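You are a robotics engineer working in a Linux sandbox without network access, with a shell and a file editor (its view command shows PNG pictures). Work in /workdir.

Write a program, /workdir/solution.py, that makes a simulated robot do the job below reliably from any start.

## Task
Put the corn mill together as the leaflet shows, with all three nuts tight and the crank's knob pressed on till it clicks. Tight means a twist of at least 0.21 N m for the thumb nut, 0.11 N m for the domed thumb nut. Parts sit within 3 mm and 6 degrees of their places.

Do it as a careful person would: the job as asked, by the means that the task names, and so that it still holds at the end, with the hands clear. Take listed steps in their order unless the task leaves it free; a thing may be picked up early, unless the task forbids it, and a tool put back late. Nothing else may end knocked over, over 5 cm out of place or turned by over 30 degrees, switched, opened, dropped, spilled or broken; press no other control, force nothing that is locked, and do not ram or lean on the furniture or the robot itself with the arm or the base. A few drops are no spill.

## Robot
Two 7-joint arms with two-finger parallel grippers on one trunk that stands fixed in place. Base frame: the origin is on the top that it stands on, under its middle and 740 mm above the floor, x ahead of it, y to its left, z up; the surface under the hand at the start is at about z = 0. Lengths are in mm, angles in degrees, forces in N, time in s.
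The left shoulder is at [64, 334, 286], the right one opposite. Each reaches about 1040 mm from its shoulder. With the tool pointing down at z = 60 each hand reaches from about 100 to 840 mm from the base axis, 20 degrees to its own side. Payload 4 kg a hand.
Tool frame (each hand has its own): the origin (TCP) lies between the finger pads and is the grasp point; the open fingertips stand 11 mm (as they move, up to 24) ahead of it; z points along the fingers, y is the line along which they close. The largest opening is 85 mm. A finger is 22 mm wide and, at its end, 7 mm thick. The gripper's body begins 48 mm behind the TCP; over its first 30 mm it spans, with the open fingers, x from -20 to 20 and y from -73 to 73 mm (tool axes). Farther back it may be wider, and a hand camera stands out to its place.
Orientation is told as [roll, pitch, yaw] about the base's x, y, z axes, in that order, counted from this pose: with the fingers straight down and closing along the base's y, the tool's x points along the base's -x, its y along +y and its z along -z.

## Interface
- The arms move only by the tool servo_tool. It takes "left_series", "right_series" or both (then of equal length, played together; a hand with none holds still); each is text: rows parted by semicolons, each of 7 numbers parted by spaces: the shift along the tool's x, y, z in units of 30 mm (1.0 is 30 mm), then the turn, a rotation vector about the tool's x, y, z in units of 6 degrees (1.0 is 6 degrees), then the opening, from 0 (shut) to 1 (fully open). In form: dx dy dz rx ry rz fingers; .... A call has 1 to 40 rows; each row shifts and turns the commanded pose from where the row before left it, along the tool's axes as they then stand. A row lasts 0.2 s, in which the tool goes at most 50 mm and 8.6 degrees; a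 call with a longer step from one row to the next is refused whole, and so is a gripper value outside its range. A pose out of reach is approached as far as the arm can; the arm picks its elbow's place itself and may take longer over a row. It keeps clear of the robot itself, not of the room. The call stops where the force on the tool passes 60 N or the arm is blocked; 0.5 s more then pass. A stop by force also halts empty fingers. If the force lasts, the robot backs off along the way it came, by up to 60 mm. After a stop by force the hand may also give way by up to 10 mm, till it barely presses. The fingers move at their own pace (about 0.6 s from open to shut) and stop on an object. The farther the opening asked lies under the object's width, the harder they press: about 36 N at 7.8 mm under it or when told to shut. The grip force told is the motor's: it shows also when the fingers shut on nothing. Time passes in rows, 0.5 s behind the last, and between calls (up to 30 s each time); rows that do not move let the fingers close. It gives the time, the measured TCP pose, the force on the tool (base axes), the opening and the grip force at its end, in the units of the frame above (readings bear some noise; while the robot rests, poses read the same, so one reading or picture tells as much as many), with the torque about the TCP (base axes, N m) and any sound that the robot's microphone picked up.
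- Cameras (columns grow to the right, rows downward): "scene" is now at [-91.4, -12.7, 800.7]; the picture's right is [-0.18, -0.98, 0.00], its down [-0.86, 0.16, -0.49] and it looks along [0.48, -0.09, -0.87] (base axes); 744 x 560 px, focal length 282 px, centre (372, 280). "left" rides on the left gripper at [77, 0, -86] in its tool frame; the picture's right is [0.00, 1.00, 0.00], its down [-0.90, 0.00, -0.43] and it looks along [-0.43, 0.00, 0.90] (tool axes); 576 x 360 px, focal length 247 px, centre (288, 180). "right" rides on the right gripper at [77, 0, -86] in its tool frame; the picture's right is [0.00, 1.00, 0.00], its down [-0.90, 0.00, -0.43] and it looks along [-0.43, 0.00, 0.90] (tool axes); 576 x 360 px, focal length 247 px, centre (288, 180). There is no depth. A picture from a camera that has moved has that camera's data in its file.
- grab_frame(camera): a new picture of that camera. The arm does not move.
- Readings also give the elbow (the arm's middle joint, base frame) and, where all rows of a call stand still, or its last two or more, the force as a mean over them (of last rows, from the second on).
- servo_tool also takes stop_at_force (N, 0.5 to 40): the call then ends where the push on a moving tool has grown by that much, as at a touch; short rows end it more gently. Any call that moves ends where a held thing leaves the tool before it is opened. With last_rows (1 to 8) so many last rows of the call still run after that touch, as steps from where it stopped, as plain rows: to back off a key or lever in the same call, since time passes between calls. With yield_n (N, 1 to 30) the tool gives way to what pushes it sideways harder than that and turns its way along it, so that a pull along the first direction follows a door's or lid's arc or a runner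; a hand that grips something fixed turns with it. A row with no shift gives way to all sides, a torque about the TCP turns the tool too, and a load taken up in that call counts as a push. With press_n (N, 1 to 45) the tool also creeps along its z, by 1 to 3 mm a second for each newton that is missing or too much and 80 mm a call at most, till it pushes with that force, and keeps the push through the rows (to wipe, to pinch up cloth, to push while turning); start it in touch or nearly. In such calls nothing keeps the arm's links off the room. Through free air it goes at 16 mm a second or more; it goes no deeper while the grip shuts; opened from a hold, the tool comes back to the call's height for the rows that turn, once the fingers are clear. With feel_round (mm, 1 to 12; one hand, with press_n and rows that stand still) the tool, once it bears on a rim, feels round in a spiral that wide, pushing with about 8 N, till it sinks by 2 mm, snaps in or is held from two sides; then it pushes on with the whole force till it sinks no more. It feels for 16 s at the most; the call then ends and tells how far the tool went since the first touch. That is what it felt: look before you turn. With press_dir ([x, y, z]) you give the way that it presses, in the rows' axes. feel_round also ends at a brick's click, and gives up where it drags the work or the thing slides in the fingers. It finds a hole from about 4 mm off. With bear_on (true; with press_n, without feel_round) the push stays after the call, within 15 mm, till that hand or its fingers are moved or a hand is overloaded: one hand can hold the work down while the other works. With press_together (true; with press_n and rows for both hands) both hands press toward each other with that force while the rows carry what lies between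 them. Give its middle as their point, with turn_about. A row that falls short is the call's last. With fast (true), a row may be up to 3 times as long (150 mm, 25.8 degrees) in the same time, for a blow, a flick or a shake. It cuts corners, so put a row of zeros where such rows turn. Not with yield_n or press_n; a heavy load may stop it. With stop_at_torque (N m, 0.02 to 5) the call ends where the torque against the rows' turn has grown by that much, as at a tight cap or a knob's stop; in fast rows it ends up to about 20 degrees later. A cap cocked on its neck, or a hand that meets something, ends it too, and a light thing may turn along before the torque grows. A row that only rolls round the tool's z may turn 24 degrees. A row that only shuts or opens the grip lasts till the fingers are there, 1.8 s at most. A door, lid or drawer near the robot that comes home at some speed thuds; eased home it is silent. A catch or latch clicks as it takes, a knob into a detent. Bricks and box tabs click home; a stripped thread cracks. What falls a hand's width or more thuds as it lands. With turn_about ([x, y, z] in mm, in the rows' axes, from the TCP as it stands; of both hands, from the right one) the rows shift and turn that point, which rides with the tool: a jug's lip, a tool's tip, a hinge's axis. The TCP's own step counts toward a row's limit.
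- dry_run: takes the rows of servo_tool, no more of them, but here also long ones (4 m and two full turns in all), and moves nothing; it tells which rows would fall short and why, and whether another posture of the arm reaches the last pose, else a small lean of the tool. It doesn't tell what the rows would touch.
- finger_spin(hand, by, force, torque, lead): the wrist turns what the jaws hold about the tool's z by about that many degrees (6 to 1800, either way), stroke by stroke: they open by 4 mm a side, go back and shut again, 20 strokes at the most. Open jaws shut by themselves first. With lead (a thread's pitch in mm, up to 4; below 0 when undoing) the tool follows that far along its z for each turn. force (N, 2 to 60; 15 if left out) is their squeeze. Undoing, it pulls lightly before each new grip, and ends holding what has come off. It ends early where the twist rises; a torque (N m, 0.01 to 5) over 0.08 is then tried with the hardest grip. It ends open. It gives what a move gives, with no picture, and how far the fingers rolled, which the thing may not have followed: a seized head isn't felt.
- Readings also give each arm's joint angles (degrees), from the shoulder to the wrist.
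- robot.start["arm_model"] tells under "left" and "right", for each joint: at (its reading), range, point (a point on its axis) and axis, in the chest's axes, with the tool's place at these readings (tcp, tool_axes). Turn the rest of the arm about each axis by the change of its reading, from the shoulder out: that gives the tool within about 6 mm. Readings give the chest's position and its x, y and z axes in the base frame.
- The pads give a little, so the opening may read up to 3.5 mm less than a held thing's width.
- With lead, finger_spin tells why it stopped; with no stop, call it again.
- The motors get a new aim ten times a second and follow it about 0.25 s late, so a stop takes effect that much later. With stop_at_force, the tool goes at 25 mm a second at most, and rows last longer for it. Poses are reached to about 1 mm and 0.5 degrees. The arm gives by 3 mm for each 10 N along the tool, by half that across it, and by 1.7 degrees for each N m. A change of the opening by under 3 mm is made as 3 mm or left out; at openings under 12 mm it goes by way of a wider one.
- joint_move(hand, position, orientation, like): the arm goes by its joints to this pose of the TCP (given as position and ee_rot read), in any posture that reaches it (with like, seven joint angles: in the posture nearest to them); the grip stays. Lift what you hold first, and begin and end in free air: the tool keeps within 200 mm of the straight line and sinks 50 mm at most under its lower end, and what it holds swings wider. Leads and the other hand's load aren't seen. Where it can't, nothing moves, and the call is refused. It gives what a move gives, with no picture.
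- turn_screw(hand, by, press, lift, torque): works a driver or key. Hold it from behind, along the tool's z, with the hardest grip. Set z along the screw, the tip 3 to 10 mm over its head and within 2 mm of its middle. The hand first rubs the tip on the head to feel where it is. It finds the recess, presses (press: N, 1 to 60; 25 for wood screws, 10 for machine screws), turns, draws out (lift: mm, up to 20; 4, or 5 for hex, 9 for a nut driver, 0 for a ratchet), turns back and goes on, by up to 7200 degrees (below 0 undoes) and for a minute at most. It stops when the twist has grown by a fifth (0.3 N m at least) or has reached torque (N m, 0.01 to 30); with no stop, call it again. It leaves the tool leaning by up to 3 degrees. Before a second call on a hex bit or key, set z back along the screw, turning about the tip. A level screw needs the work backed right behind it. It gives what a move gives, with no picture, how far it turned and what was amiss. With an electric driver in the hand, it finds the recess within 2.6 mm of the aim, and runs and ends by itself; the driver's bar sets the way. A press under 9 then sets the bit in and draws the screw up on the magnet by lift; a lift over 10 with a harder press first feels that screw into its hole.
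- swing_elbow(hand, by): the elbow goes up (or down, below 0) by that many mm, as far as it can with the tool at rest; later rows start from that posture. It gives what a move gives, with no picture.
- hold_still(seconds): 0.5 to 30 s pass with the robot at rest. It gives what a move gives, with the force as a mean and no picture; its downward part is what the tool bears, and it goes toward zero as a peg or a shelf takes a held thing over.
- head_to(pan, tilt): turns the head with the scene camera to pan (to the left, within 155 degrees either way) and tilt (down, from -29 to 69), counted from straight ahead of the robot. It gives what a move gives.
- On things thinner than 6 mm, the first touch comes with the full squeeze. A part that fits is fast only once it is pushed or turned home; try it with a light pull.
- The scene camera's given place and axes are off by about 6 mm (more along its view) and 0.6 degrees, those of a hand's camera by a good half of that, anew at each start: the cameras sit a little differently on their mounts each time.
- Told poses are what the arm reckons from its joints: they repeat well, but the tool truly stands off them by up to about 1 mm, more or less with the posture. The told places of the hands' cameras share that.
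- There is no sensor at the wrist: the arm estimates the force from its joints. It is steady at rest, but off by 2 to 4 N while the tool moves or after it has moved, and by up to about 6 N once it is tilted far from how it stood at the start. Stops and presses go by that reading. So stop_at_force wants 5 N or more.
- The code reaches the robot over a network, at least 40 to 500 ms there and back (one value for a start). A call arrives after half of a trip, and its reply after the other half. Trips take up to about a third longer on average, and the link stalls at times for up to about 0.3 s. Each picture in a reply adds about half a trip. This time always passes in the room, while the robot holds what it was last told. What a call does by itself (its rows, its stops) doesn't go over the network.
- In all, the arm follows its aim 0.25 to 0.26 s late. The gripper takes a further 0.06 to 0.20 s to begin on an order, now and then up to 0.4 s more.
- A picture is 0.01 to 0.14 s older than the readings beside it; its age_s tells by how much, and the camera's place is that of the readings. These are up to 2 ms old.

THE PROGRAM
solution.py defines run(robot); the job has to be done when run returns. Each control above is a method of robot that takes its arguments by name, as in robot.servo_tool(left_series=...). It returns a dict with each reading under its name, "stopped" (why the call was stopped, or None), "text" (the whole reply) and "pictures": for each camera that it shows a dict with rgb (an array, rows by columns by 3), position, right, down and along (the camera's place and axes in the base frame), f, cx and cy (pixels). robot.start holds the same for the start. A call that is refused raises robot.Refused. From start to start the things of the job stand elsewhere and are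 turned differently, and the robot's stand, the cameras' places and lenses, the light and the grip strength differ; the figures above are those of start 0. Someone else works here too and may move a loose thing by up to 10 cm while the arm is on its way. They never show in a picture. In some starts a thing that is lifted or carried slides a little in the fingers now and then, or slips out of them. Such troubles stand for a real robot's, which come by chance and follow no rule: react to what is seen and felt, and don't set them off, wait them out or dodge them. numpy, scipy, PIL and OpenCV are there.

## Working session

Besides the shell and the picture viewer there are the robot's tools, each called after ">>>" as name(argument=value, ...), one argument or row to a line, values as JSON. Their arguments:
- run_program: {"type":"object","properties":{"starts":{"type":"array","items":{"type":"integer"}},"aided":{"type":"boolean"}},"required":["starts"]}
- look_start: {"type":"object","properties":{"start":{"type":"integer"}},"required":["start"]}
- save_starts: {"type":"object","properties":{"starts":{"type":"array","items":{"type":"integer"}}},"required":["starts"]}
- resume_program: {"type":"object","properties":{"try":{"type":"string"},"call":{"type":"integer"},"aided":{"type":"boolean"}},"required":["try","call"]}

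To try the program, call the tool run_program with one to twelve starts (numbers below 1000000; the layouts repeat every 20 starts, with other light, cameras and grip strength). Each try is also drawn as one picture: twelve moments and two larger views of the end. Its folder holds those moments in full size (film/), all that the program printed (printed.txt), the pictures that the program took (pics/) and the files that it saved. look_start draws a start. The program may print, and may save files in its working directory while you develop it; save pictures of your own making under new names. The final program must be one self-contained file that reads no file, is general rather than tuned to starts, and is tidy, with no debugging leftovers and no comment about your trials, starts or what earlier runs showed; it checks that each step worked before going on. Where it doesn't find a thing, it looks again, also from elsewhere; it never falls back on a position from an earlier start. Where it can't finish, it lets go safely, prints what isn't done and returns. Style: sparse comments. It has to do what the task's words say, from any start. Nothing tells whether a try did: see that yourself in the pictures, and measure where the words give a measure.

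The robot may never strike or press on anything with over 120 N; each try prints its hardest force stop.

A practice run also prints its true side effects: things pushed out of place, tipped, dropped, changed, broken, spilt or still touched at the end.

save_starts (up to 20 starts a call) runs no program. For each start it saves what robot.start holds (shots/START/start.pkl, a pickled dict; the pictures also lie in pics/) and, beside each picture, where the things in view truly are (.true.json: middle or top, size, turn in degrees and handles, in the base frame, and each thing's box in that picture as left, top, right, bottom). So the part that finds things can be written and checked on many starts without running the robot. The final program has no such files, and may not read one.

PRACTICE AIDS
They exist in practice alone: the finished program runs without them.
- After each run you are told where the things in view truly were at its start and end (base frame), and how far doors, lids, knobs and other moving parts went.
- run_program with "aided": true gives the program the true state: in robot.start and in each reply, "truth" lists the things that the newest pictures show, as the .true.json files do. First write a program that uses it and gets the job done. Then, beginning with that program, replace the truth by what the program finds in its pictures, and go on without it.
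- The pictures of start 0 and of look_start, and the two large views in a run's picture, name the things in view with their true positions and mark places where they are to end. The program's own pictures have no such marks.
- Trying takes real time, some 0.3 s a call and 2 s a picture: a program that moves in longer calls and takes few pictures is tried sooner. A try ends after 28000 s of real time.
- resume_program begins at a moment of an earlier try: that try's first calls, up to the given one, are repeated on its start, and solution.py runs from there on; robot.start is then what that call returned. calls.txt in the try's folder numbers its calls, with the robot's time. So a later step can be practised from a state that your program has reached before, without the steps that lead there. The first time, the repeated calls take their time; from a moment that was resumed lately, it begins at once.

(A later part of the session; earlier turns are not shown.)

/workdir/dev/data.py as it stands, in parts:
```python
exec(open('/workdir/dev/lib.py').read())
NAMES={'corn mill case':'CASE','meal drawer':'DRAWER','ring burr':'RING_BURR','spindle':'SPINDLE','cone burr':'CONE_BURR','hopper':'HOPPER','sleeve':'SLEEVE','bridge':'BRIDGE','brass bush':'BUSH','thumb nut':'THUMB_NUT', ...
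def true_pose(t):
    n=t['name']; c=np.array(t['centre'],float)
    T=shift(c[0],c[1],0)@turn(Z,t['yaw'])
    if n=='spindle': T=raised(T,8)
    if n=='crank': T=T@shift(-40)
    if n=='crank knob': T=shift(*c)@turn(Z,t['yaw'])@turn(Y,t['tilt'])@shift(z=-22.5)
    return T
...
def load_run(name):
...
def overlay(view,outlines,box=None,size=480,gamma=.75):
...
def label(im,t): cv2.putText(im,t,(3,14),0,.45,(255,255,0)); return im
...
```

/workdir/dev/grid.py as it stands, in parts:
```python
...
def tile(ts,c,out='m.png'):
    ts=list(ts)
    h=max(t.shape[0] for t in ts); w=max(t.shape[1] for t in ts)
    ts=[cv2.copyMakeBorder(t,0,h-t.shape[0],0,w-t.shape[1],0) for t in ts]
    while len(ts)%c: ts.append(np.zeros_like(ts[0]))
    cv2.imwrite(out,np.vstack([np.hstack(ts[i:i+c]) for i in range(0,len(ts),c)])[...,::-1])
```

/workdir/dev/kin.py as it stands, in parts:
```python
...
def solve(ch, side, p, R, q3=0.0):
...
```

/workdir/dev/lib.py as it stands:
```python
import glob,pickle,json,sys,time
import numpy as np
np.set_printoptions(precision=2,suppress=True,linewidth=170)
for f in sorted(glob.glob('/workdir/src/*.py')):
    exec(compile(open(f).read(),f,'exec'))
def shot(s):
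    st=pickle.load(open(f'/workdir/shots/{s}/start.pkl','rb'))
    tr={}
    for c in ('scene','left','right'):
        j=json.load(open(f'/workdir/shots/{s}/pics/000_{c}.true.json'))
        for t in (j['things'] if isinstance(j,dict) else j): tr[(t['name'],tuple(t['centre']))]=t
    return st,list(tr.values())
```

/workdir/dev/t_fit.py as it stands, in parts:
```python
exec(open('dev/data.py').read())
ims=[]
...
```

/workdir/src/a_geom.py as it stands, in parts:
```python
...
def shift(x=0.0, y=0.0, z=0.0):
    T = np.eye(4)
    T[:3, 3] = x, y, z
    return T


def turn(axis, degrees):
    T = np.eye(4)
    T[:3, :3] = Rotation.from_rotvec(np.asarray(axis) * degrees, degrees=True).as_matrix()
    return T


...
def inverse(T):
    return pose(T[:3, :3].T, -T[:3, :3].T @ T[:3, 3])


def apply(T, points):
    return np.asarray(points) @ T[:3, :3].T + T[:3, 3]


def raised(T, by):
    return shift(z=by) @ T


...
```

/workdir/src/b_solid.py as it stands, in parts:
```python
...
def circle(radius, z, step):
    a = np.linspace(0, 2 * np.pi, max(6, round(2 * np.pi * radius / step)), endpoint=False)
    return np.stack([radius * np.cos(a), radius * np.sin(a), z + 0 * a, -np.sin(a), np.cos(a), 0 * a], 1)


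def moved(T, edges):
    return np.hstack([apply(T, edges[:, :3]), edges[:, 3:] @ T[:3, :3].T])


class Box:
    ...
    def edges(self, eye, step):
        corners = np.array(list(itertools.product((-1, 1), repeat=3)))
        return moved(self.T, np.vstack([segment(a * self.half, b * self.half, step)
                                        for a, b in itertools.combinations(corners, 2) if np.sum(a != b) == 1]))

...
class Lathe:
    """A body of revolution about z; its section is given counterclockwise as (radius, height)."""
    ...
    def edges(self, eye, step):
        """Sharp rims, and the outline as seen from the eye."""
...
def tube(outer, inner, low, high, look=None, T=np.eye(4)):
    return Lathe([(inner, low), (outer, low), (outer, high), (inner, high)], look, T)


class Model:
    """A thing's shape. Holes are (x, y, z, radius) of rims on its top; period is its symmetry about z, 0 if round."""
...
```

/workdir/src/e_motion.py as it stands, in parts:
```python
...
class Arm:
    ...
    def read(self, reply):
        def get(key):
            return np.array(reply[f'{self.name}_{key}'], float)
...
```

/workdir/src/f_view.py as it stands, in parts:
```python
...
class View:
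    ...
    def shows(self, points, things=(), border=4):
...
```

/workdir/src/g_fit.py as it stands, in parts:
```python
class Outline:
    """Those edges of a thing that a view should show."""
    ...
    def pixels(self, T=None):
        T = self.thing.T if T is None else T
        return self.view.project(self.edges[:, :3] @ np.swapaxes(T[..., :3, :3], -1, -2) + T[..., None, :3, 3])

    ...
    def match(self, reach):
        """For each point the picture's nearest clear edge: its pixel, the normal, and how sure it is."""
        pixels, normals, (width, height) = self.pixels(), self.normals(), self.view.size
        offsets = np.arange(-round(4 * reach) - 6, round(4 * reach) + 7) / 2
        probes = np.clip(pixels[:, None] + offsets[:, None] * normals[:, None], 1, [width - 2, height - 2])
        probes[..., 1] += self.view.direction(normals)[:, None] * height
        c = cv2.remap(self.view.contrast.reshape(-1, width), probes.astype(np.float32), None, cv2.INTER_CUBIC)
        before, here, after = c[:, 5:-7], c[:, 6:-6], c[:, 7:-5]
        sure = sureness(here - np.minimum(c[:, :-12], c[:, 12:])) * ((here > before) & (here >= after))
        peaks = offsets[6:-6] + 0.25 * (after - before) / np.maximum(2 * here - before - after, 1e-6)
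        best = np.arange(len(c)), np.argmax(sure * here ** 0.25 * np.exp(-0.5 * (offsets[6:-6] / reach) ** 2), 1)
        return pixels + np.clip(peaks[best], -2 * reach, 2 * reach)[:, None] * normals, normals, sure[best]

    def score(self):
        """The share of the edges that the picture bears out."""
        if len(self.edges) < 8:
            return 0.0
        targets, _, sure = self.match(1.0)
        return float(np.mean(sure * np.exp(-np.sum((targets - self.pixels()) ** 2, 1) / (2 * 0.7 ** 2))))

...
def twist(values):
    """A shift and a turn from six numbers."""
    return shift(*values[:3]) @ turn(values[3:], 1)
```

View /workdir/m.png

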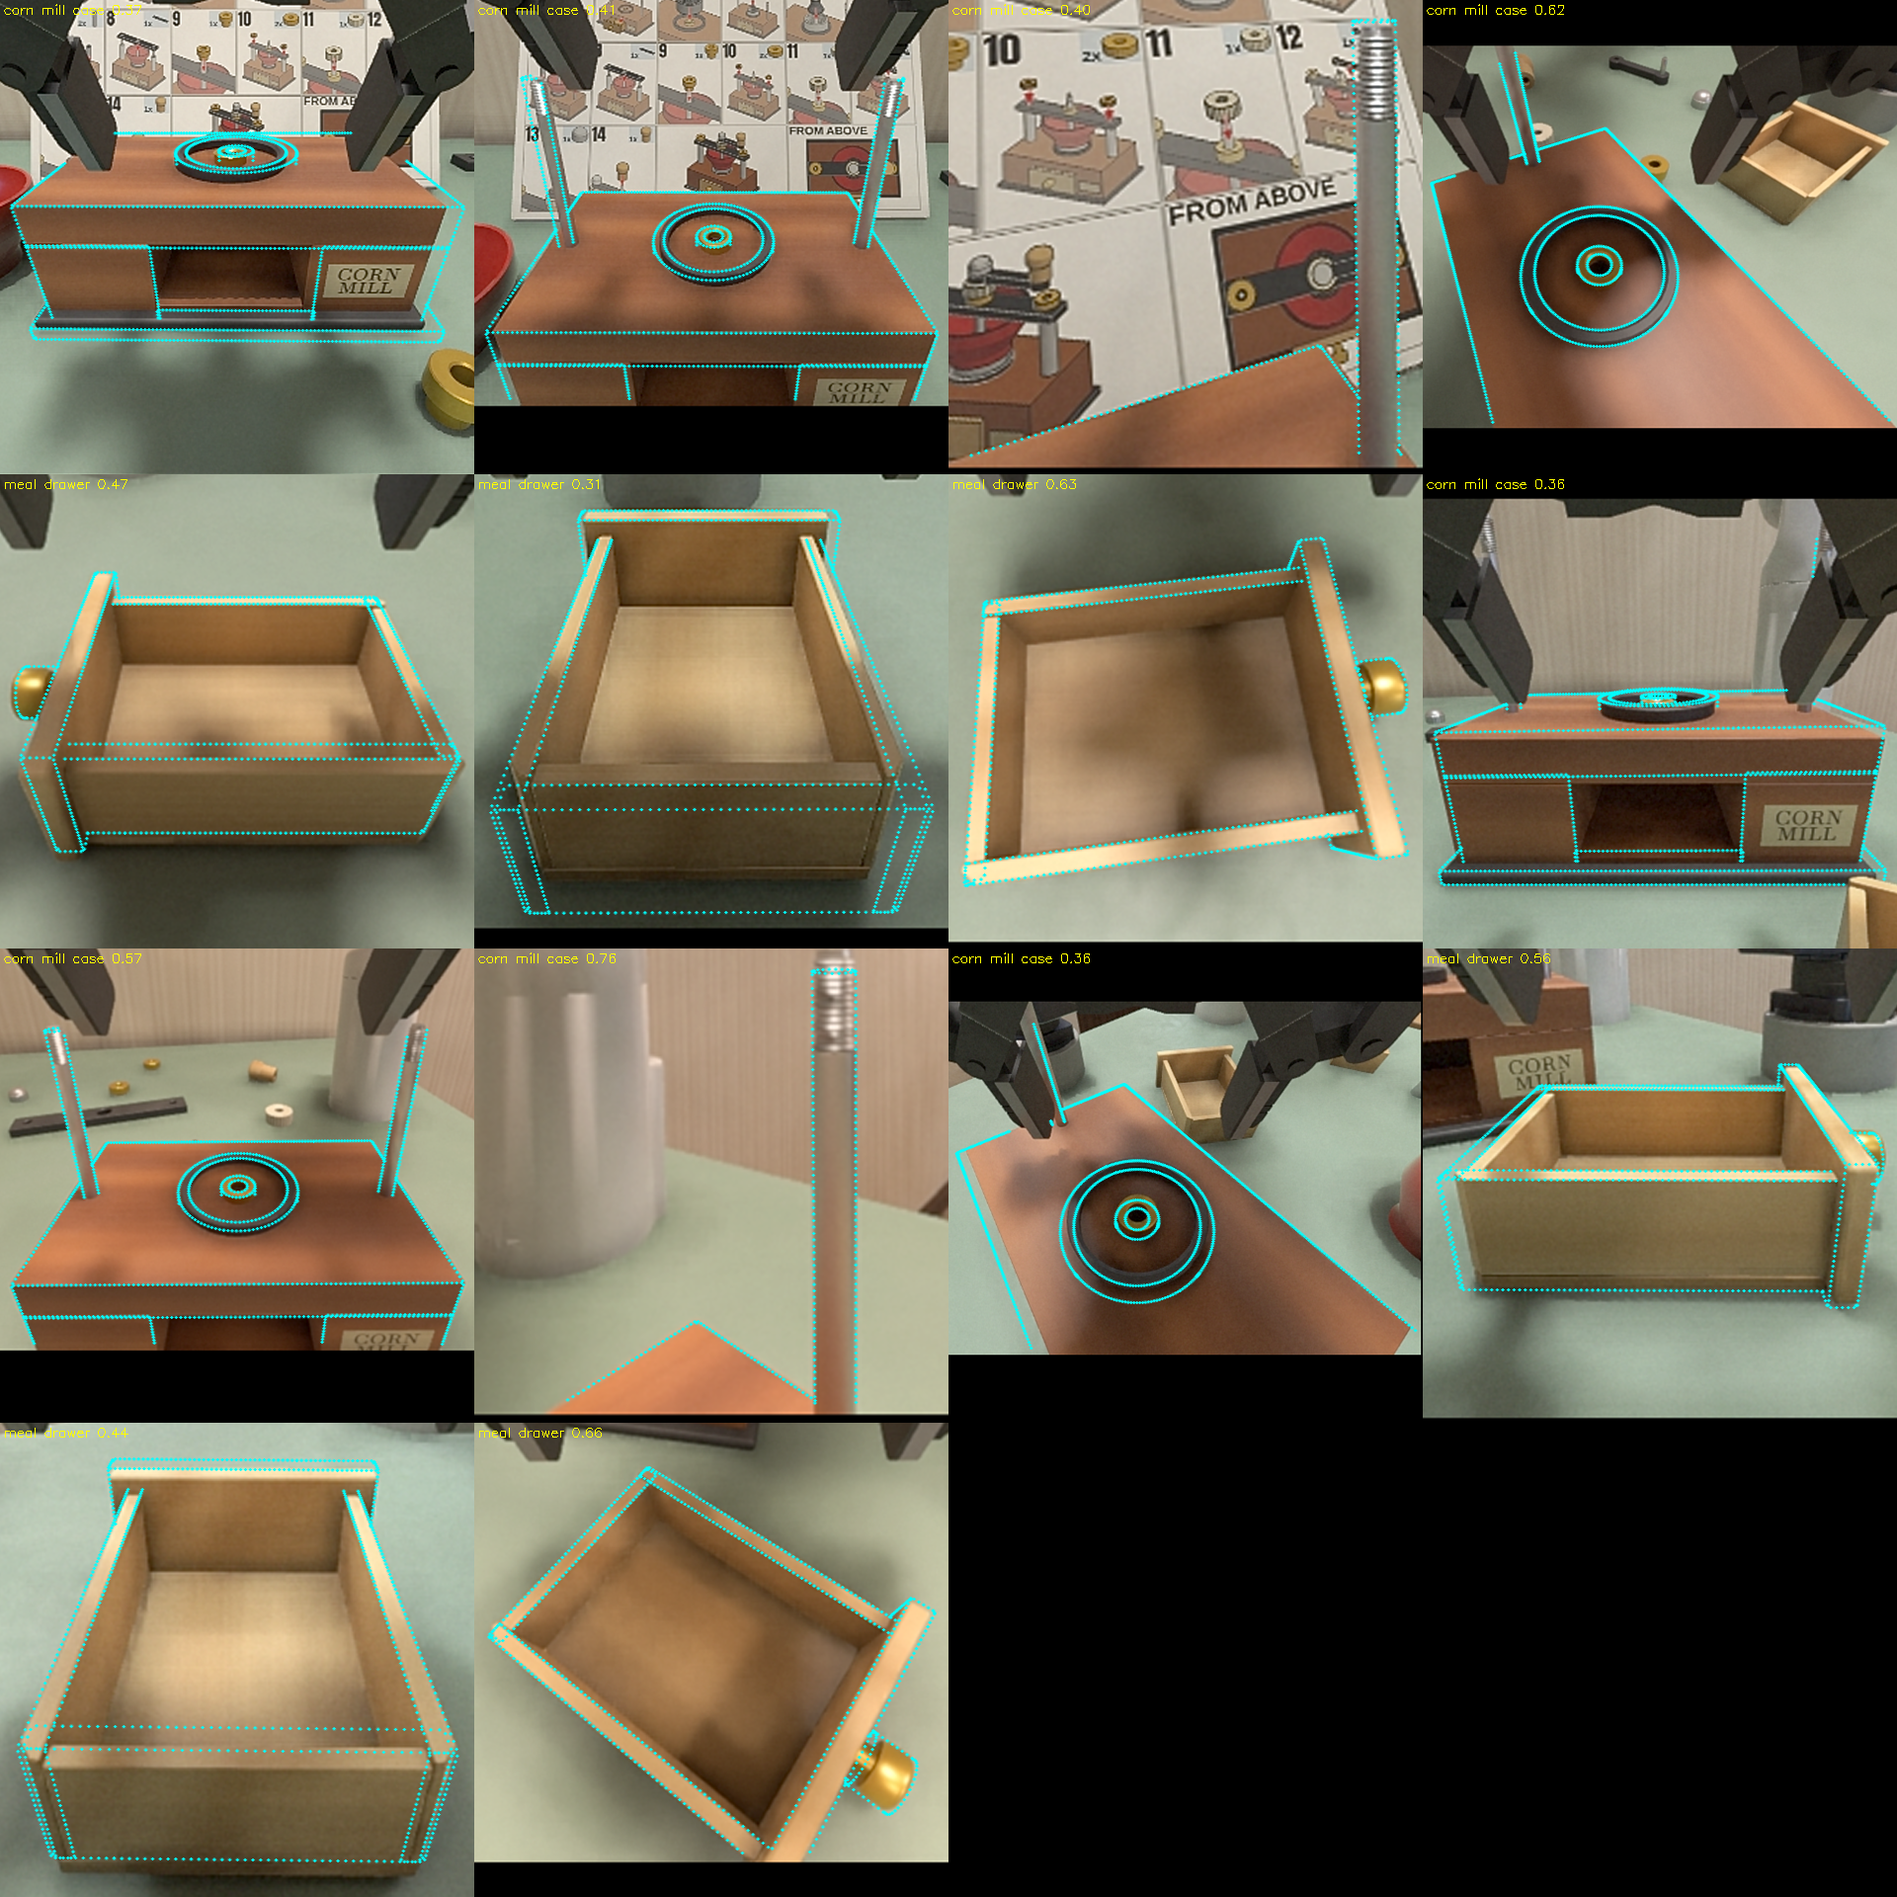

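```bash
cd /workdir && sed -i 's/sure \* here \*\* 0.25/sure * np.abs(here) ** 0.25/' src/g_fit.py && cat > dev/params.py <<'E'
# name: (builder, {param: (value, sigma)})
def P(**k): return {n:(v if isinstance(v,tuple) else (v,1.5)) for n,v in k.items()}
def sym(a): return (-a,a)
SPEC={
'corn mill case':(lambda px,py,pz,bx,by,top,ceil,sx,floor,ro,ri,rz,br,bh,bz,post,pr,pt: Model('case',
    Box(sym(px),sym(py),(0,pz)),Box(sym(bx),sym(by),(ceil,top)),Box((-bx,-sx),sym(by),(pz,ceil)),Box((sx,bx),sym(by),(pz,ceil)),
    Box(sym(sx),sym(by),(pz,floor)),Box(sym(sx),(50,by),(floor,ceil)),tube(ro,ri,top,rz),tube(br,bh,top,bz),*[tube(pr,0,top,pt,None,shift(x)) for x in sym(post)],period=360),
    P(px=(108,.4),py=(68,.4),pz=8,bx=100,by=60,top=76,ceil=54,sx=41,floor=14,ro=35,ri=29,rz=82,br=10,bh=5.5,bz=82,post=88,pr=4,pt=(176,.4))),
'meal drawer':(lambda fx,f0,f1,fz,wo,wi,wz,back,bi,bz,fl,kr,k0,k1,kz,wb: Model('drawer',
    Box(sym(fx),(f0,f1),(0,fz)),Box(sym(wi),(f1,bi),(wb,fl)),Box((-wo,-wi),(f1,back),(wb,wz)),Box((wi,wo),(f1,back),(wb,wz)),Box(sym(wi),(bi,back),(wb,bz)),
    tube(kr,0,k0,k1,None,shift(z=kz)@turn(X,90)),period=360),
    P(fx=(46,.4),f0=-47,f1=-39,fz=(44,.4),wo=40,wi=35,wz=36,back=64,bi=60,bz=35,fl=4,kr=9,k0=53,k1=65,kz=22,wb=0.)),
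'ring burr':(lambda r,i,h,c: Model('ring burr',Lathe([(i,0),(r,0),(r,h-c),(r-c,h),(i,h)])),P(r=28,i=23.5,h=26,c=(1,.3))),
'holder':(lambda a,h: Model('holder',Box(sym(a),sym(a),(0,h)),period=90),P(a=25,h=28)),
'spindle':(lambda r,cr,c0,c1,s0,s1,sq,tr,top: Model('spindle',Lathe([(0,0),(r,0),(r,c0),(cr,c0),(cr,c1),(r,c1),(r,s0),(tr,s0),(tr,top),(0,top)]),Box(sym(sq),sym(sq),(s0,s1))),
    P(r=5,cr=9,c0=20,c1=23,s0=130,s1=142,sq=3.5,tr=3,top=152)),
'cone burr':(lambda i,r,z1,nr,z2,h: Model('cone',Lathe([(i,0),(r,0),(r,z1),(nr,z2),(nr,h),(i,h)])),P(i=5.8,r=18.5,z1=3,nr=10.5,z2=20,h=32)),
'hopper':(lambda nr,z1,r,z2,h,ri,hr,hz: Model('hopper',Lathe([(28.5,0),(nr,0),(nr,z1),(r,z2),(r,h),(ri,h),(ri,z2+1),(hr,hz),(hr,8),(28.5,8)])),P(nr=32,z1=14,r=53,z2=44,h=57,ri=50,hr=23.5,hz=12)),
'sleeve':(lambda r,i,h: Model('sleeve',tube(r,i,0,h)),P(r=10,i=4.5,h=76)),
'bridge':(lambda a,b,h,x,r0,r1: Model('bridge',Box(sym(a),sym(b),(0,h)),holes=[(-x,0,h,r1),(0,0,h,r0),(x,0,h,r1)],period=180),P(a=105,b=16,h=12,x=88,r0=10,r1=5)),
'brass bush':(lambda i,b,z,r,h: Model('bush',Lathe([(i,0),(b,0),(b,z),(r,z),(r,h),(i,h)])),P(i=5.5,b=9,z=12,r=13.5,h=24)),
'thumb nut':(lambda i,b,z,r,h: Model('nut',Lathe([(i,0),(b,0),(b,z),(r,z),(r,h),(i,h)])),P(i=4.5,b=9,z=3,r=15,h=15)),
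'setting ring':(lambda r,i,h: Model('ring',tube(r,i,0,h)),P(r=17,i=5.5,h=16)),
'crank':(lambda r,r2,h,x,w,pr,ph,ah: Model('crank',tube(r,0,0,h),tube(r2,0,0,h,None,shift(x)),Box((5,x-5),sym(w),(0,ah)),tube(pr,0,h,ph,None,shift(x)),period=360),P(r=11.5,r2=11,h=10,x=80,w=6.5,pr=4,ph=32,ah=10)),
'domed thumb nut':(lambda r,z,r1,r2,h: Model('dome',Lathe([(0,0),(r,0),(r,z),(r1,z+(h-z)*.4),(r2,z+(h-z)*.75),(4,h-.4),(0,h)])),P(r=12.5,z=11,r1=11,r2=8,h=19)),
'crank knob':(lambda i,r0,r1,z1,r,z2,z3,r4,z4,r5,h: Model('knob',Lathe([(i,0),(r0,0),(r1,z1),(r,z2),(r,z3),(r4,z4),(r5,h),(0,h),(0,20),(i,20)])),P(i=4,r0=12,r1=12,z1=22,r=16,z2=29,z3=36,r4=13,z4=42,r5=8,h=45)),
}
E
cat > dev/bundle.py <<'E'
exec(open('dev/data.py').read()); exec(open('dev/params.py').read())
from scipy.spatial import cKDTree
import os
runs=['007_start6','007_start10','008_start9','008_start15','008_start7','008_start2']
idx={}; x0=[]; sig=[]
def var(key,s,v=None):
    if key not in idx:
        s=np.atleast_1d(s); idx[key]=np.arange(len(x0),len(x0)+len(s)); x0.extend(np.zeros(len(s)) if v is None else v); sig.extend(s)
    return idx[key]
for n,(b,p) in SPEC.items(): var(n,[v[1] for v in p.values()],[v[0] for v in p.values()])
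pairs=[]; R={}
for run in runs:
    room,views,things=R[run]=load_run(run)
    for t in things: t.T0=t.T; t.i=var((run,id(t)),[.35,.35,.02,.02,.02,.35] if t.t['name'] not in('crank knob','crank','meal drawer') else [.6,.6,.5,1,1,.4])
    for v in views:
        if v.hand=='scene': continue
        v.f0=v.f; v.i=np.r_[var((run,v.hand),[3,3,4,.4,.4,.4,1.]),var((run,id(v)),[.35,.35,.35,.04,.04,.04])]
        for t in things:
            if t.t['name'] in SPEC and np.linalg.norm(t.centre-v.eye)<420 and v.shows(apply(t.T,t.model.hull)).mean()>.3: pairs.append((run,v,t))
x0=np.array(x0,float); sig=np.array(sig); x=x0.copy()
if os.path.exists('dev/bundle.pkl') and len(sys.argv)>1:
    for k,val in pickle.load(open('dev/bundle.pkl','rb')).items():
        if k in idx and len(idx[k])==len(val) and (not isinstance(k,str) or sys.argv[1]=='all'): x[idx[k]]=val
def setv(v,a): v.T=v.told@twist(a[:6]+a[7:]); v.f=v.f0*(1+a[6]/100)
def sett(t,a): t.T=shift(*a[:3])@t.T0@turn(a[3:],1)
def build(n,a): return SPEC[n][0](*a)
for it,reach in enumerate([5,3.5,2.5,1.7,1.2,1,.8,.8] if len(sys.argv)==1 else [2.5,1.7,1.2,1,.8,.8]):
    models={n:build(n,x[idx[n]]) for n in SPEC}
    alt={n:[build(n,x[idx[n]]+d*.2) for d in np.eye(len(idx[n]))] for n in SPEC}
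    for run in runs:
        for t in R[run][2]:
            sett(t,x[t.i]); t.model=models.get(t.t['name'],t.model)
    H=np.diag(sig**-2.); g=(x-x0)/sig**2; sc={}
    for run,v,t in pairs:
        setv(v,x[v.i]); o=Outline(v,t,R[run][2],3.5); n=t.t['name']
        if len(o.edges)<15: continue
        tg,nr,su=o.match(reach); ms=lambda:((o.pixels()-tg)*nr).sum(1); r=ms(); J=[]
        for d in np.eye(13)*.01: setv(v,x[v.i]+d); J.append((ms()-r)*100)
        setv(v,x[v.i])
        for d in np.eye(6)*.01: sett(t,x[t.i]+d); J.append((ms()-r)*100)
        sett(t,x[t.i]); cols=np.r_[v.i,t.i]
        if it>=2 or len(sys.argv)>1:
            eye=apply(inverse(t.T),v.eye); e0=o.edges
            def shifted(m):
                E=np.vstack([s.edges(eye,1.5) for s in m.solids]+[moved(shift(a,b),circle(rr,z,1.5)) for a,b,z,rr in m.holes])
                key=lambda e:np.c_[e[:,:3],3*(e[:,3:,None]*e[:,None,3:]).reshape(-1,9)]
                k=cKDTree(key(E)).query(key(e0))[1]; d=E[k,:3]-e0[:,:3]; d-=(d*E[k,3:]).sum(1,keepdims=True)*E[k,3:]
                o.edges=np.c_[e0[:,:3]+d,e0[:,3:]]; out=ms(); o.edges=e0; return out
            base=shifted(t.model)
            for m in alt[n]: J.append(np.clip((shifted(m)-base)*5,-4,4))
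            cols=np.r_[cols,idx[n]]
        J=np.array(J).T; w=su/(1+(r/(.6*reach))**2)*.5
        H[np.ix_(cols,cols)]+=(J.T*w)@J; g[cols]+=(J.T*w)@r; sc.setdefault(n,[]).append(o.score())
    x-=np.clip(1.3*np.linalg.solve(H,g),-2,2)
    print(it,{n[:6]:round(np.mean(s),2).item() for n,s in sc.items()},flush=True)
C=np.sqrt(np.diag(np.linalg.inv(H)))
for n,(b,p) in SPEC.items(): print(n,' '.join('%s=%.1f%s'%(k,v,'?' if c>.35 else '') for k,v,c in zip(p,x[idx[n]],C[idx[n]])))
for run in runs:
    for h in('left','right'):
        if (run,h) in idx: print(run,h,x[idx[run,h]])
print('view jitter',np.sqrt(np.mean([x[v.i[7:]]**2 for _,v,_ in pairs],0)))
pickle.dump({k:x[i] for k,i in idx.items() if isinstance(k,str) or isinstance(k[1],str)},open('dev/bundle.pkl','wb'))
ims={}
for run,v,t in pairs:
    if v.tag==t.t['name'] and np.linalg.norm(t.centre-v.eye)<230:
        setv(v,x[v.i]); o=Outline(v,t,R[run][2]); ims.setdefault(v.tag,[]).append(label(overlay(v,[o]),'%s %.2f'%(v.tag,o.score())))
pickle.dump(ims,open('dev/ims.pkl','wb'))
E
time python3 dev/bundle.py
```

```text
0 {'corn m': 0.28, 'hopper': 0.29, 'brass ': 0.21, 'settin': 0.21, 'thumb ': 0.23, 'meal d': 0.26, 'domed ': 0.23, 'crank': 0.33, 'ring b': 0.29, 'spindl': 0.31, 'holder': 0.19, 'sleeve': 0.24, 'bridge': 0.23, 'crank ': 0.12, 'cone b': 0.34}
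1 {'corn m': 0.38, 'hopper': 0.4, 'brass ': 0.34, 'settin': 0.42, 'thumb ': 0.4, 'meal d': 0.46, 'domed ': 0.42, 'crank': 0.38, 'ring b': 0.43, 'spindl': 0.51, 'holder': 0.3, 'sleeve': 0.49, 'bridge': 0.58, 'crank ': 0.19, 'cone b': 0.55}
2 {'corn m': 0.45, 'hopper': 0.47, 'brass ': 0.48, 'settin': 0.57, 'thumb ': 0.5, 'meal d': 0.55, 'domed ': 0.51, 'crank': 0.49, 'ring b': 0.48, 'spindl': 0.6, 'holder': 0.34, 'sleeve': 0.61, 'bridge': 0.7, 'crank ': 0.19, 'cone b': 0.61}
3 {'corn m': 0.58, 'hopper': 0.56, 'brass ': 0.58, 'settin': 0.7, 'thumb ': 0.58, 'meal d': 0.64, 'domed ': 0.61, 'crank': 0.55, 'ring b': 0.55, 'spindl': 0.63, 'holder': 0.72, 'sleeve': 0.67, 'bridge': 0.74, 'crank ': 0.19, 'cone b': 0.65}
4 {'corn m': 0.62, 'hopper': 0.61, 'brass ': 0.66, 'settin': 0.75, 'thumb ': 0.62, 'meal d': 0.67, 'domed ': 0.63, 'crank': 0.58, 'ring b': 0.59, 'spindl': 0.63, 'holder': 0.75, 'sleeve': 0.68, 'bridge': 0.79, 'crank ': 0.19, 'cone b': 0.7}
5 {'corn m': 0.64, 'hopper': 0.66, 'brass ': 0.68, 'settin': 0.76, 'thumb ': 0.64, 'meal d': 0.68, 'domed ': 0.63, 'crank': 0.58, 'ring b': 0.61, 'spindl': 0.64, 'holder': 0.77, 'sleeve': 0.68, 'bridge': 0.8, 'crank ': 0.18, 'cone b': 0.73}
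6 {'corn m': 0.65, 'hopper': 0.69, 'brass ': 0.68, 'settin': 0.77, 'thumb ': 0.65, 'meal d': 0.68, 'domed ': 0.64, 'crank': 0.59, 'ring b': 0.62, 'spindl': 0.64, 'holder': 0.77, 'sleeve': 0.68, 'bridge': 0.8, 'crank ': 0.16, 'cone b': 0.72}
7 {'corn m': 0.65, 'hopper': 0.71, 'brass ': 0.69, 'settin': 0.77, 'thumb ': 0.66, 'meal d': 0.68, 'domed ': 0.64, 'crank': 0.6, 'ring b': 0.63, 'spindl': 0.65, 'holder': 0.77, 'sleeve': 0.68, 'bridge': 0.8, 'crank ': 0.16, 'cone b': 0.72}
corn mill case px=107.5 py=67.5 pz=6.2 bx=101.8 by=59.8 top=73.2 ceil=51.5 sx=41.0 floor=10.6 ro=34.0 ri=28.5 rz=80.5 br=10.0 bh=5.1 bz=79.6 post=88.0 pr=3.9 pt=175.9
meal drawer fx=45.6 f0=-46.4 f1=-38.8 fz=43.2 wo=40.0 wi=35.2 wz=36.1 back=65.4 bi=60.6 bz=34.0 fl=4.5 kr=8.5 k0=52.2? k1=65.0 kz=23.1? wb=-0.1
ring burr r=27.6 i=23.3 h=25.5 c=0.9
holder a=26.9 h=27.2
spindle r=4.9 cr=8.9 c0=20.1? c1=22.3 s0=129.3 s1=140.7 sq=3.3 tr=2.7 top=150.7
cone burr i=5.6 r=18.6 z1=3.2? nr=10.5 z2=19.6? h=31.5
hopper nr=32.9 z1=10.7 r=52.9 z2=39.4 h=55.5 ri=49.8 hr=24.4 hz=10.4?
sleeve r=9.9 i=4.6 h=75.6
bridge a=104.6 b=15.8 h=11.2 x=87.8 r0=9.9 r1=5.2
brass bush i=5.3 b=8.8 z=12.2 r=13.4 h=22.9
thumb nut i=4.3 b=9.2? z=1.0 r=14.6 h=14.1
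setting ring r=16.7 i=5.0 h=15.0
crank r=11.9 r2=10.9 h=10.6 x=80.0 w=6.8 pr=3.9 ph=31.3 ah=10.4
domed thumb nut r=12.3 z=10.0 r1=10.9 r2=8.0? h=18.6
crank knob i=3.9? r0=11.5? r1=12.9? z1=22.2? r=15.0 z2=29.3? z3=35.9? r4=13.2? z4=42.9? r5=8.0? h=45.6
007_start6 left [-0.09  0.99 -4.33  0.17 -0.26 -0.1  -0.19]
007_start6 right [ 0.78 -3.39  0.99  0.11 -0.11 -0.07 -0.3 ]
007_start10 left [-0.62  0.64 -1.34 -0.1   0.05  0.1   0.02]
007_start10 right [-1.72 -1.05  1.05 -0.33 -0.13  0.25  0.1 ]
008_start9 left [-2.29 -0.22  0.47 -0.09  0.01  0.32 -0.05]
008_start9 right [ 2.29 -1.09  2.73 -0.12  0.25  0.16  0.33]
008_start15 left [ 2.9   1.62 -1.36 -0.2   0.3  -0.31  0.31]
008_start15 right [-4.1  -0.39 -2.02  0.21 -0.4   0.14 -0.05]
008_start7 right [-0.4   1.19  3.16  0.06  0.3   0.16  0.53]
008_start2 left [-0.96  1.62  7.23  0.29 -0.38 -0.1   0.82]
008_start2 right [-3.91 -1.34  1.61 -0.11  0.14  0.21  0.75]
view jitter [0.23 0.23 0.16 0.01 0.01 0.01]
real	0m48.064s
user	1m10.228s
sys	0m1.207s
```

```bash
cd /workdir && cat > dev/show_ims.py <<'E'
import pickle,sys; sys.path.insert(0,'dev'); from grid import *
ims=pickle.load(open('dev/ims.pkl','rb')); out=[]
for a in sys.argv[1:]:
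    n,k=a.split(':'); n=[m for m in ims if m==n or m.startswith(n)]; n=min(n,key=len); out+=[ims[n][int(i)] for i in k if int(i)<len(ims[n])]
tile(out,4)
E
python3 dev/show_ims.py corn:04 meal:1245 hopper:012 crank:01 "crank k:01" thumb:0 spindle:01
```

```text
(no output)
```

View /workdir/m.png

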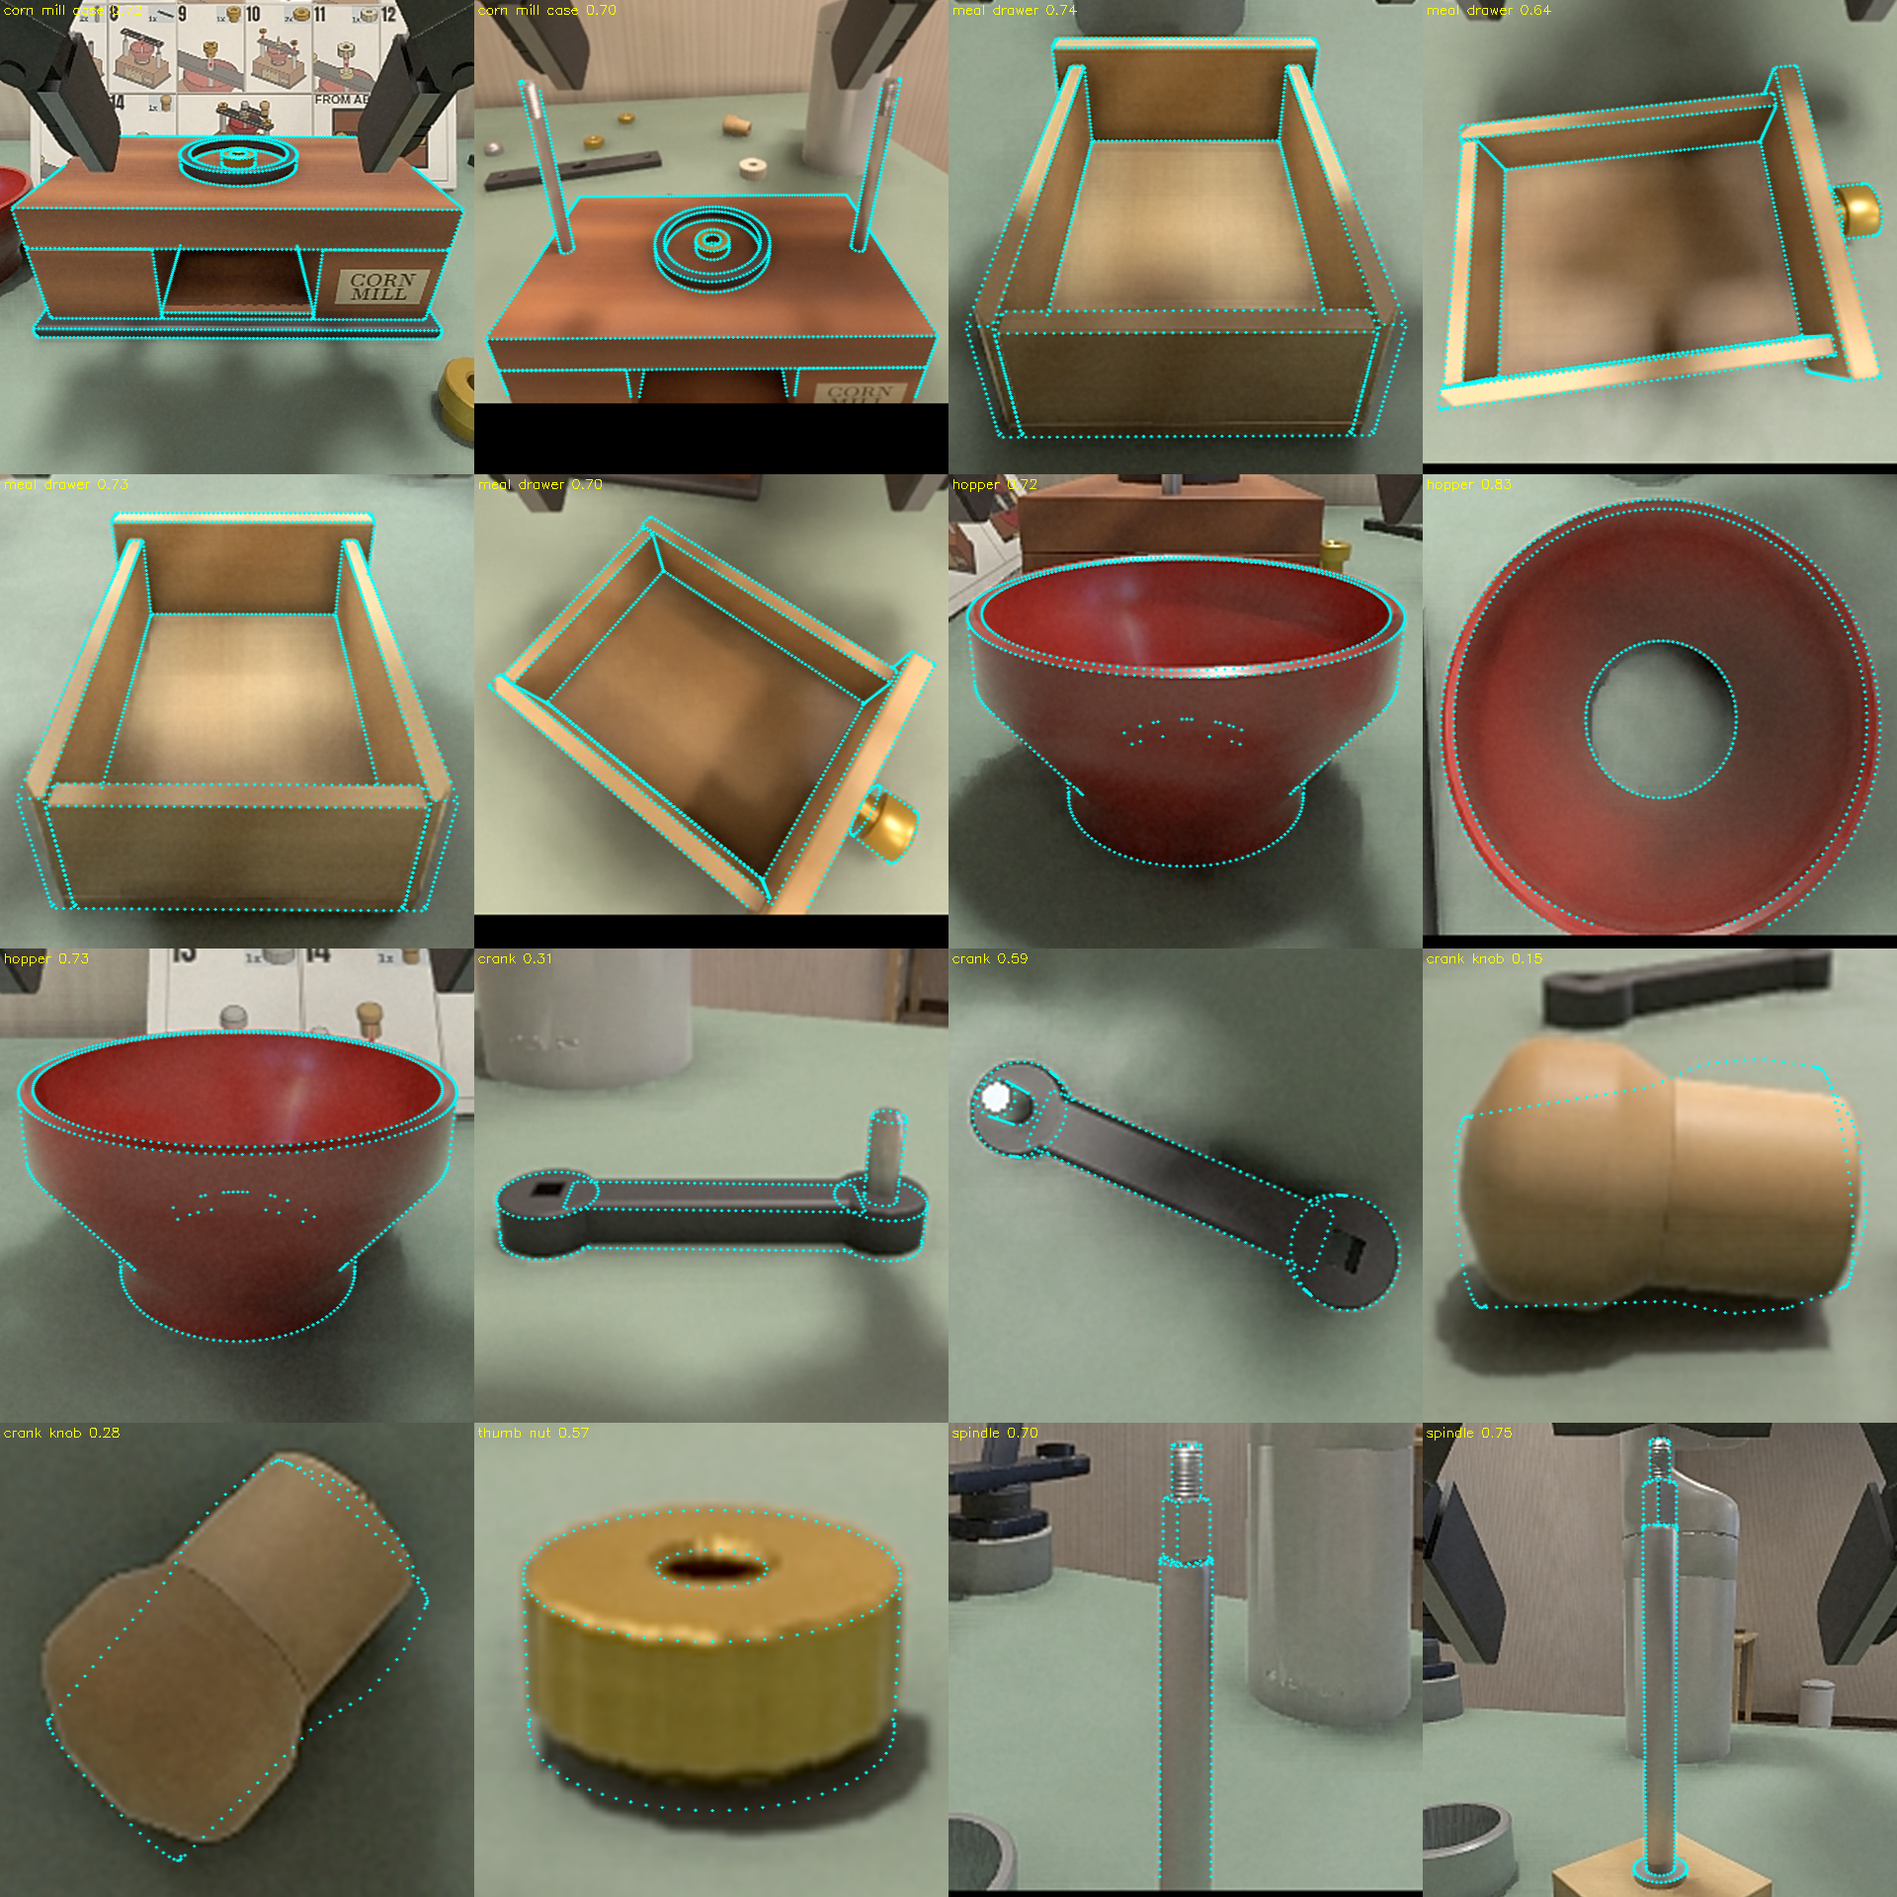

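```bash
cd /workdir && sed -i "s/turn(Y,t\['tilt'\])/turn(Y,-t['tilt'])/" dev/data.py && python3 - <<'E'
s=open('dev/params.py').read()
s=s.replace("px=(108,.4),py=(68,.4),pz=8,bx=100,by=60,top=76,ceil=54,sx=41,floor=14,ro=35,ri=29,rz=82,br=10,bh=5.5,bz=82","px=(108,.4),py=(68,.4),pz=6,bx=102,by=60,top=74,ceil=52,sx=41,floor=11,ro=34,ri=28.5,rz=81,br=10,bh=5.2,bz=80")
s=s.replace("P(i=4.5,b=9,z=3,r=15,h=15)","P(i=4.5,b=9,z=(3,.03),r=15,h=15)").replace("P(a=25,h=28)","P(a=27,h=28)").replace("nr=32,z1=14,r=53,z2=44,h=57,ri=50,hr=23.5,hz=12","nr=33,z1=11,r=53,z2=40,h=56,ri=50,hr=24.4,hz=11")
s=s.replace("P(i=4,r0=12,r1=12,z1=22,r=16,z2=29,z3=36,r4=13,z4=42,r5=8,h=45)","P(i=4,r0=11.5,r1=12,z1=22,r=16,z2=29,z3=36,r4=12,z4=42.5,r5=5,h=45)")
s=s.replace("P(r=11.5,r2=11,h=10,x=80,w=6.5,pr=4,ph=32,ah=10)","P(r=12,r2=11,h=11,x=80,w=7,pr=4,ph=32,ah=11)").replace("Box((5,x-5)","Box((10,x-9)")
open('dev/params.py','w').write(s)
s=open('dev/bundle.py').read()
s=s.replace("var((run,id(v)),[.35,.35,.35,.04,.04,.04])]","var((run,id(v)),[.35,.35,.35,.04,.04,.04]),var('dz',[1.])]").replace("v.T=v.told@twist(a[:6]+a[7:])","v.T=raised(v.told@twist(a[:6]+a[7:13]),a[13])").replace("np.eye(13)","np.eye(14)").replace("[3,3,4,.4,.4,.4,1.]","[3,3,4,.4,.4,.4,FS]").replace("runs=[","import os; FS=float(os.environ.get('FS',.01))\nruns=[",1)
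s=s.replace("print(it,{","it>4 and print(it,{")
s=s.replace("[.6,.6,.5,1,1,.4]","([.6,.6,.02,.02,.02,.4] if t.t['name']!='crank knob' else [1,1,1,1,1,.5])")
open('dev/bundle.py','w').write(s)
E
python3 dev/bundle.py r; python3 dev/show_ims.py "crank k:01" domed:0 cone:01 ring:01 brass:0
```

```text
5 {'domed ': 0.63, 'corn m': 0.66, 'hopper': 0.73, 'brass ': 0.68, 'settin': 0.76, 'thumb ': 0.71, 'meal d': 0.7, 'crank': 0.7, 'ring b': 0.68, 'spindl': 0.67, 'holder': 0.79, 'sleeve': 0.68, 'bridge': 0.82, 'crank ': 0.51, 'cone b': 0.72}
corn mill case px=107.6 py=67.6 pz=6.0 bx=101.8 by=59.8 top=72.9 ceil=51.3 sx=41.0 floor=10.3 ro=34.0 ri=28.5 rz=80.2 br=10.0 bh=5.1 bz=79.3 post=88.1 pr=3.9 pt=176.0
meal drawer fx=45.6 f0=-46.3 f1=-38.7 fz=42.8 wo=40.0 wi=35.2 wz=35.7 back=65.4 bi=60.6 bz=33.8 fl=4.1 kr=8.7 k0=51.8? k1=64.6 kz=23.2 wb=-0.5
ring burr r=27.6 i=23.3 h=25.2 c=0.9
holder a=26.9 h=27.0
spindle r=4.9 cr=8.9 c0=19.4? c1=22.1 s0=129.3 s1=140.4 sq=3.1 tr=2.5 top=150.8
cone burr i=5.6 r=18.7 z1=2.8? nr=10.4 z2=19.6? h=31.3
hopper nr=33.0 z1=10.3 r=52.8 z2=39.1 h=55.2 ri=49.8 hr=24.4 hz=9.9?
sleeve r=9.8 i=5.0 h=75.8
bridge a=104.7 b=15.8 h=11.1 x=87.8 r0=10.1 r1=5.2
brass bush i=5.4 b=8.9 z=11.9 r=13.4 h=22.6
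thumb nut i=4.5 b=9.3 z=3.0 r=14.5 h=13.7
setting ring r=16.8 i=5.0 h=14.6
crank r=11.9 r2=10.9 h=10.8 x=80.1 w=6.7 pr=3.9 ph=30.9 ah=10.5
domed thumb nut r=12.4 z=9.3? r1=11.0 r2=8.2 h=18.5
crank knob i=5.1? r0=12.3 r1=12.8 z1=21.6? r=16.1 z2=28.2? z3=37.4? r4=13.4? z4=41.1? r5=5.4? h=44.8
007_start6 left [-0.13  0.85 -4.66  0.15 -0.26 -0.09 -0.  ]
007_start6 right [ 0.91 -4.    0.5  -0.   -0.14 -0.11 -0.  ]
007_start10 left [-0.62  0.43 -1.25 -0.15  0.05  0.1   0.  ]
007_start10 right [-1.67 -1.15  1.32 -0.33 -0.15  0.24  0.  ]
008_start9 left [-2.26 -0.13  0.45 -0.07  0.    0.32  0.  ]
008_start9 right [ 2.34 -1.33  3.93 -0.14  0.24  0.1   0.  ]
008_start15 left [ 2.24  1.01 -1.05 -0.3   0.6  -0.57  0.  ]
008_start15 right [-4.58 -0.02 -2.16  0.26 -0.33  0.1  -0.  ]
008_start7 right [-0.48  0.83  5.09  0.01  0.32  0.17  0.  ]
008_start2 left [-0.67  1.32  9.98  0.23 -0.44 -0.08  0.  ]
008_start2 right [-3.71 -1.44  3.9  -0.11  0.12  0.23  0.  ]
view jitter [0.23 0.17 0.15 0.01 0.01 0.01 0.14]
```

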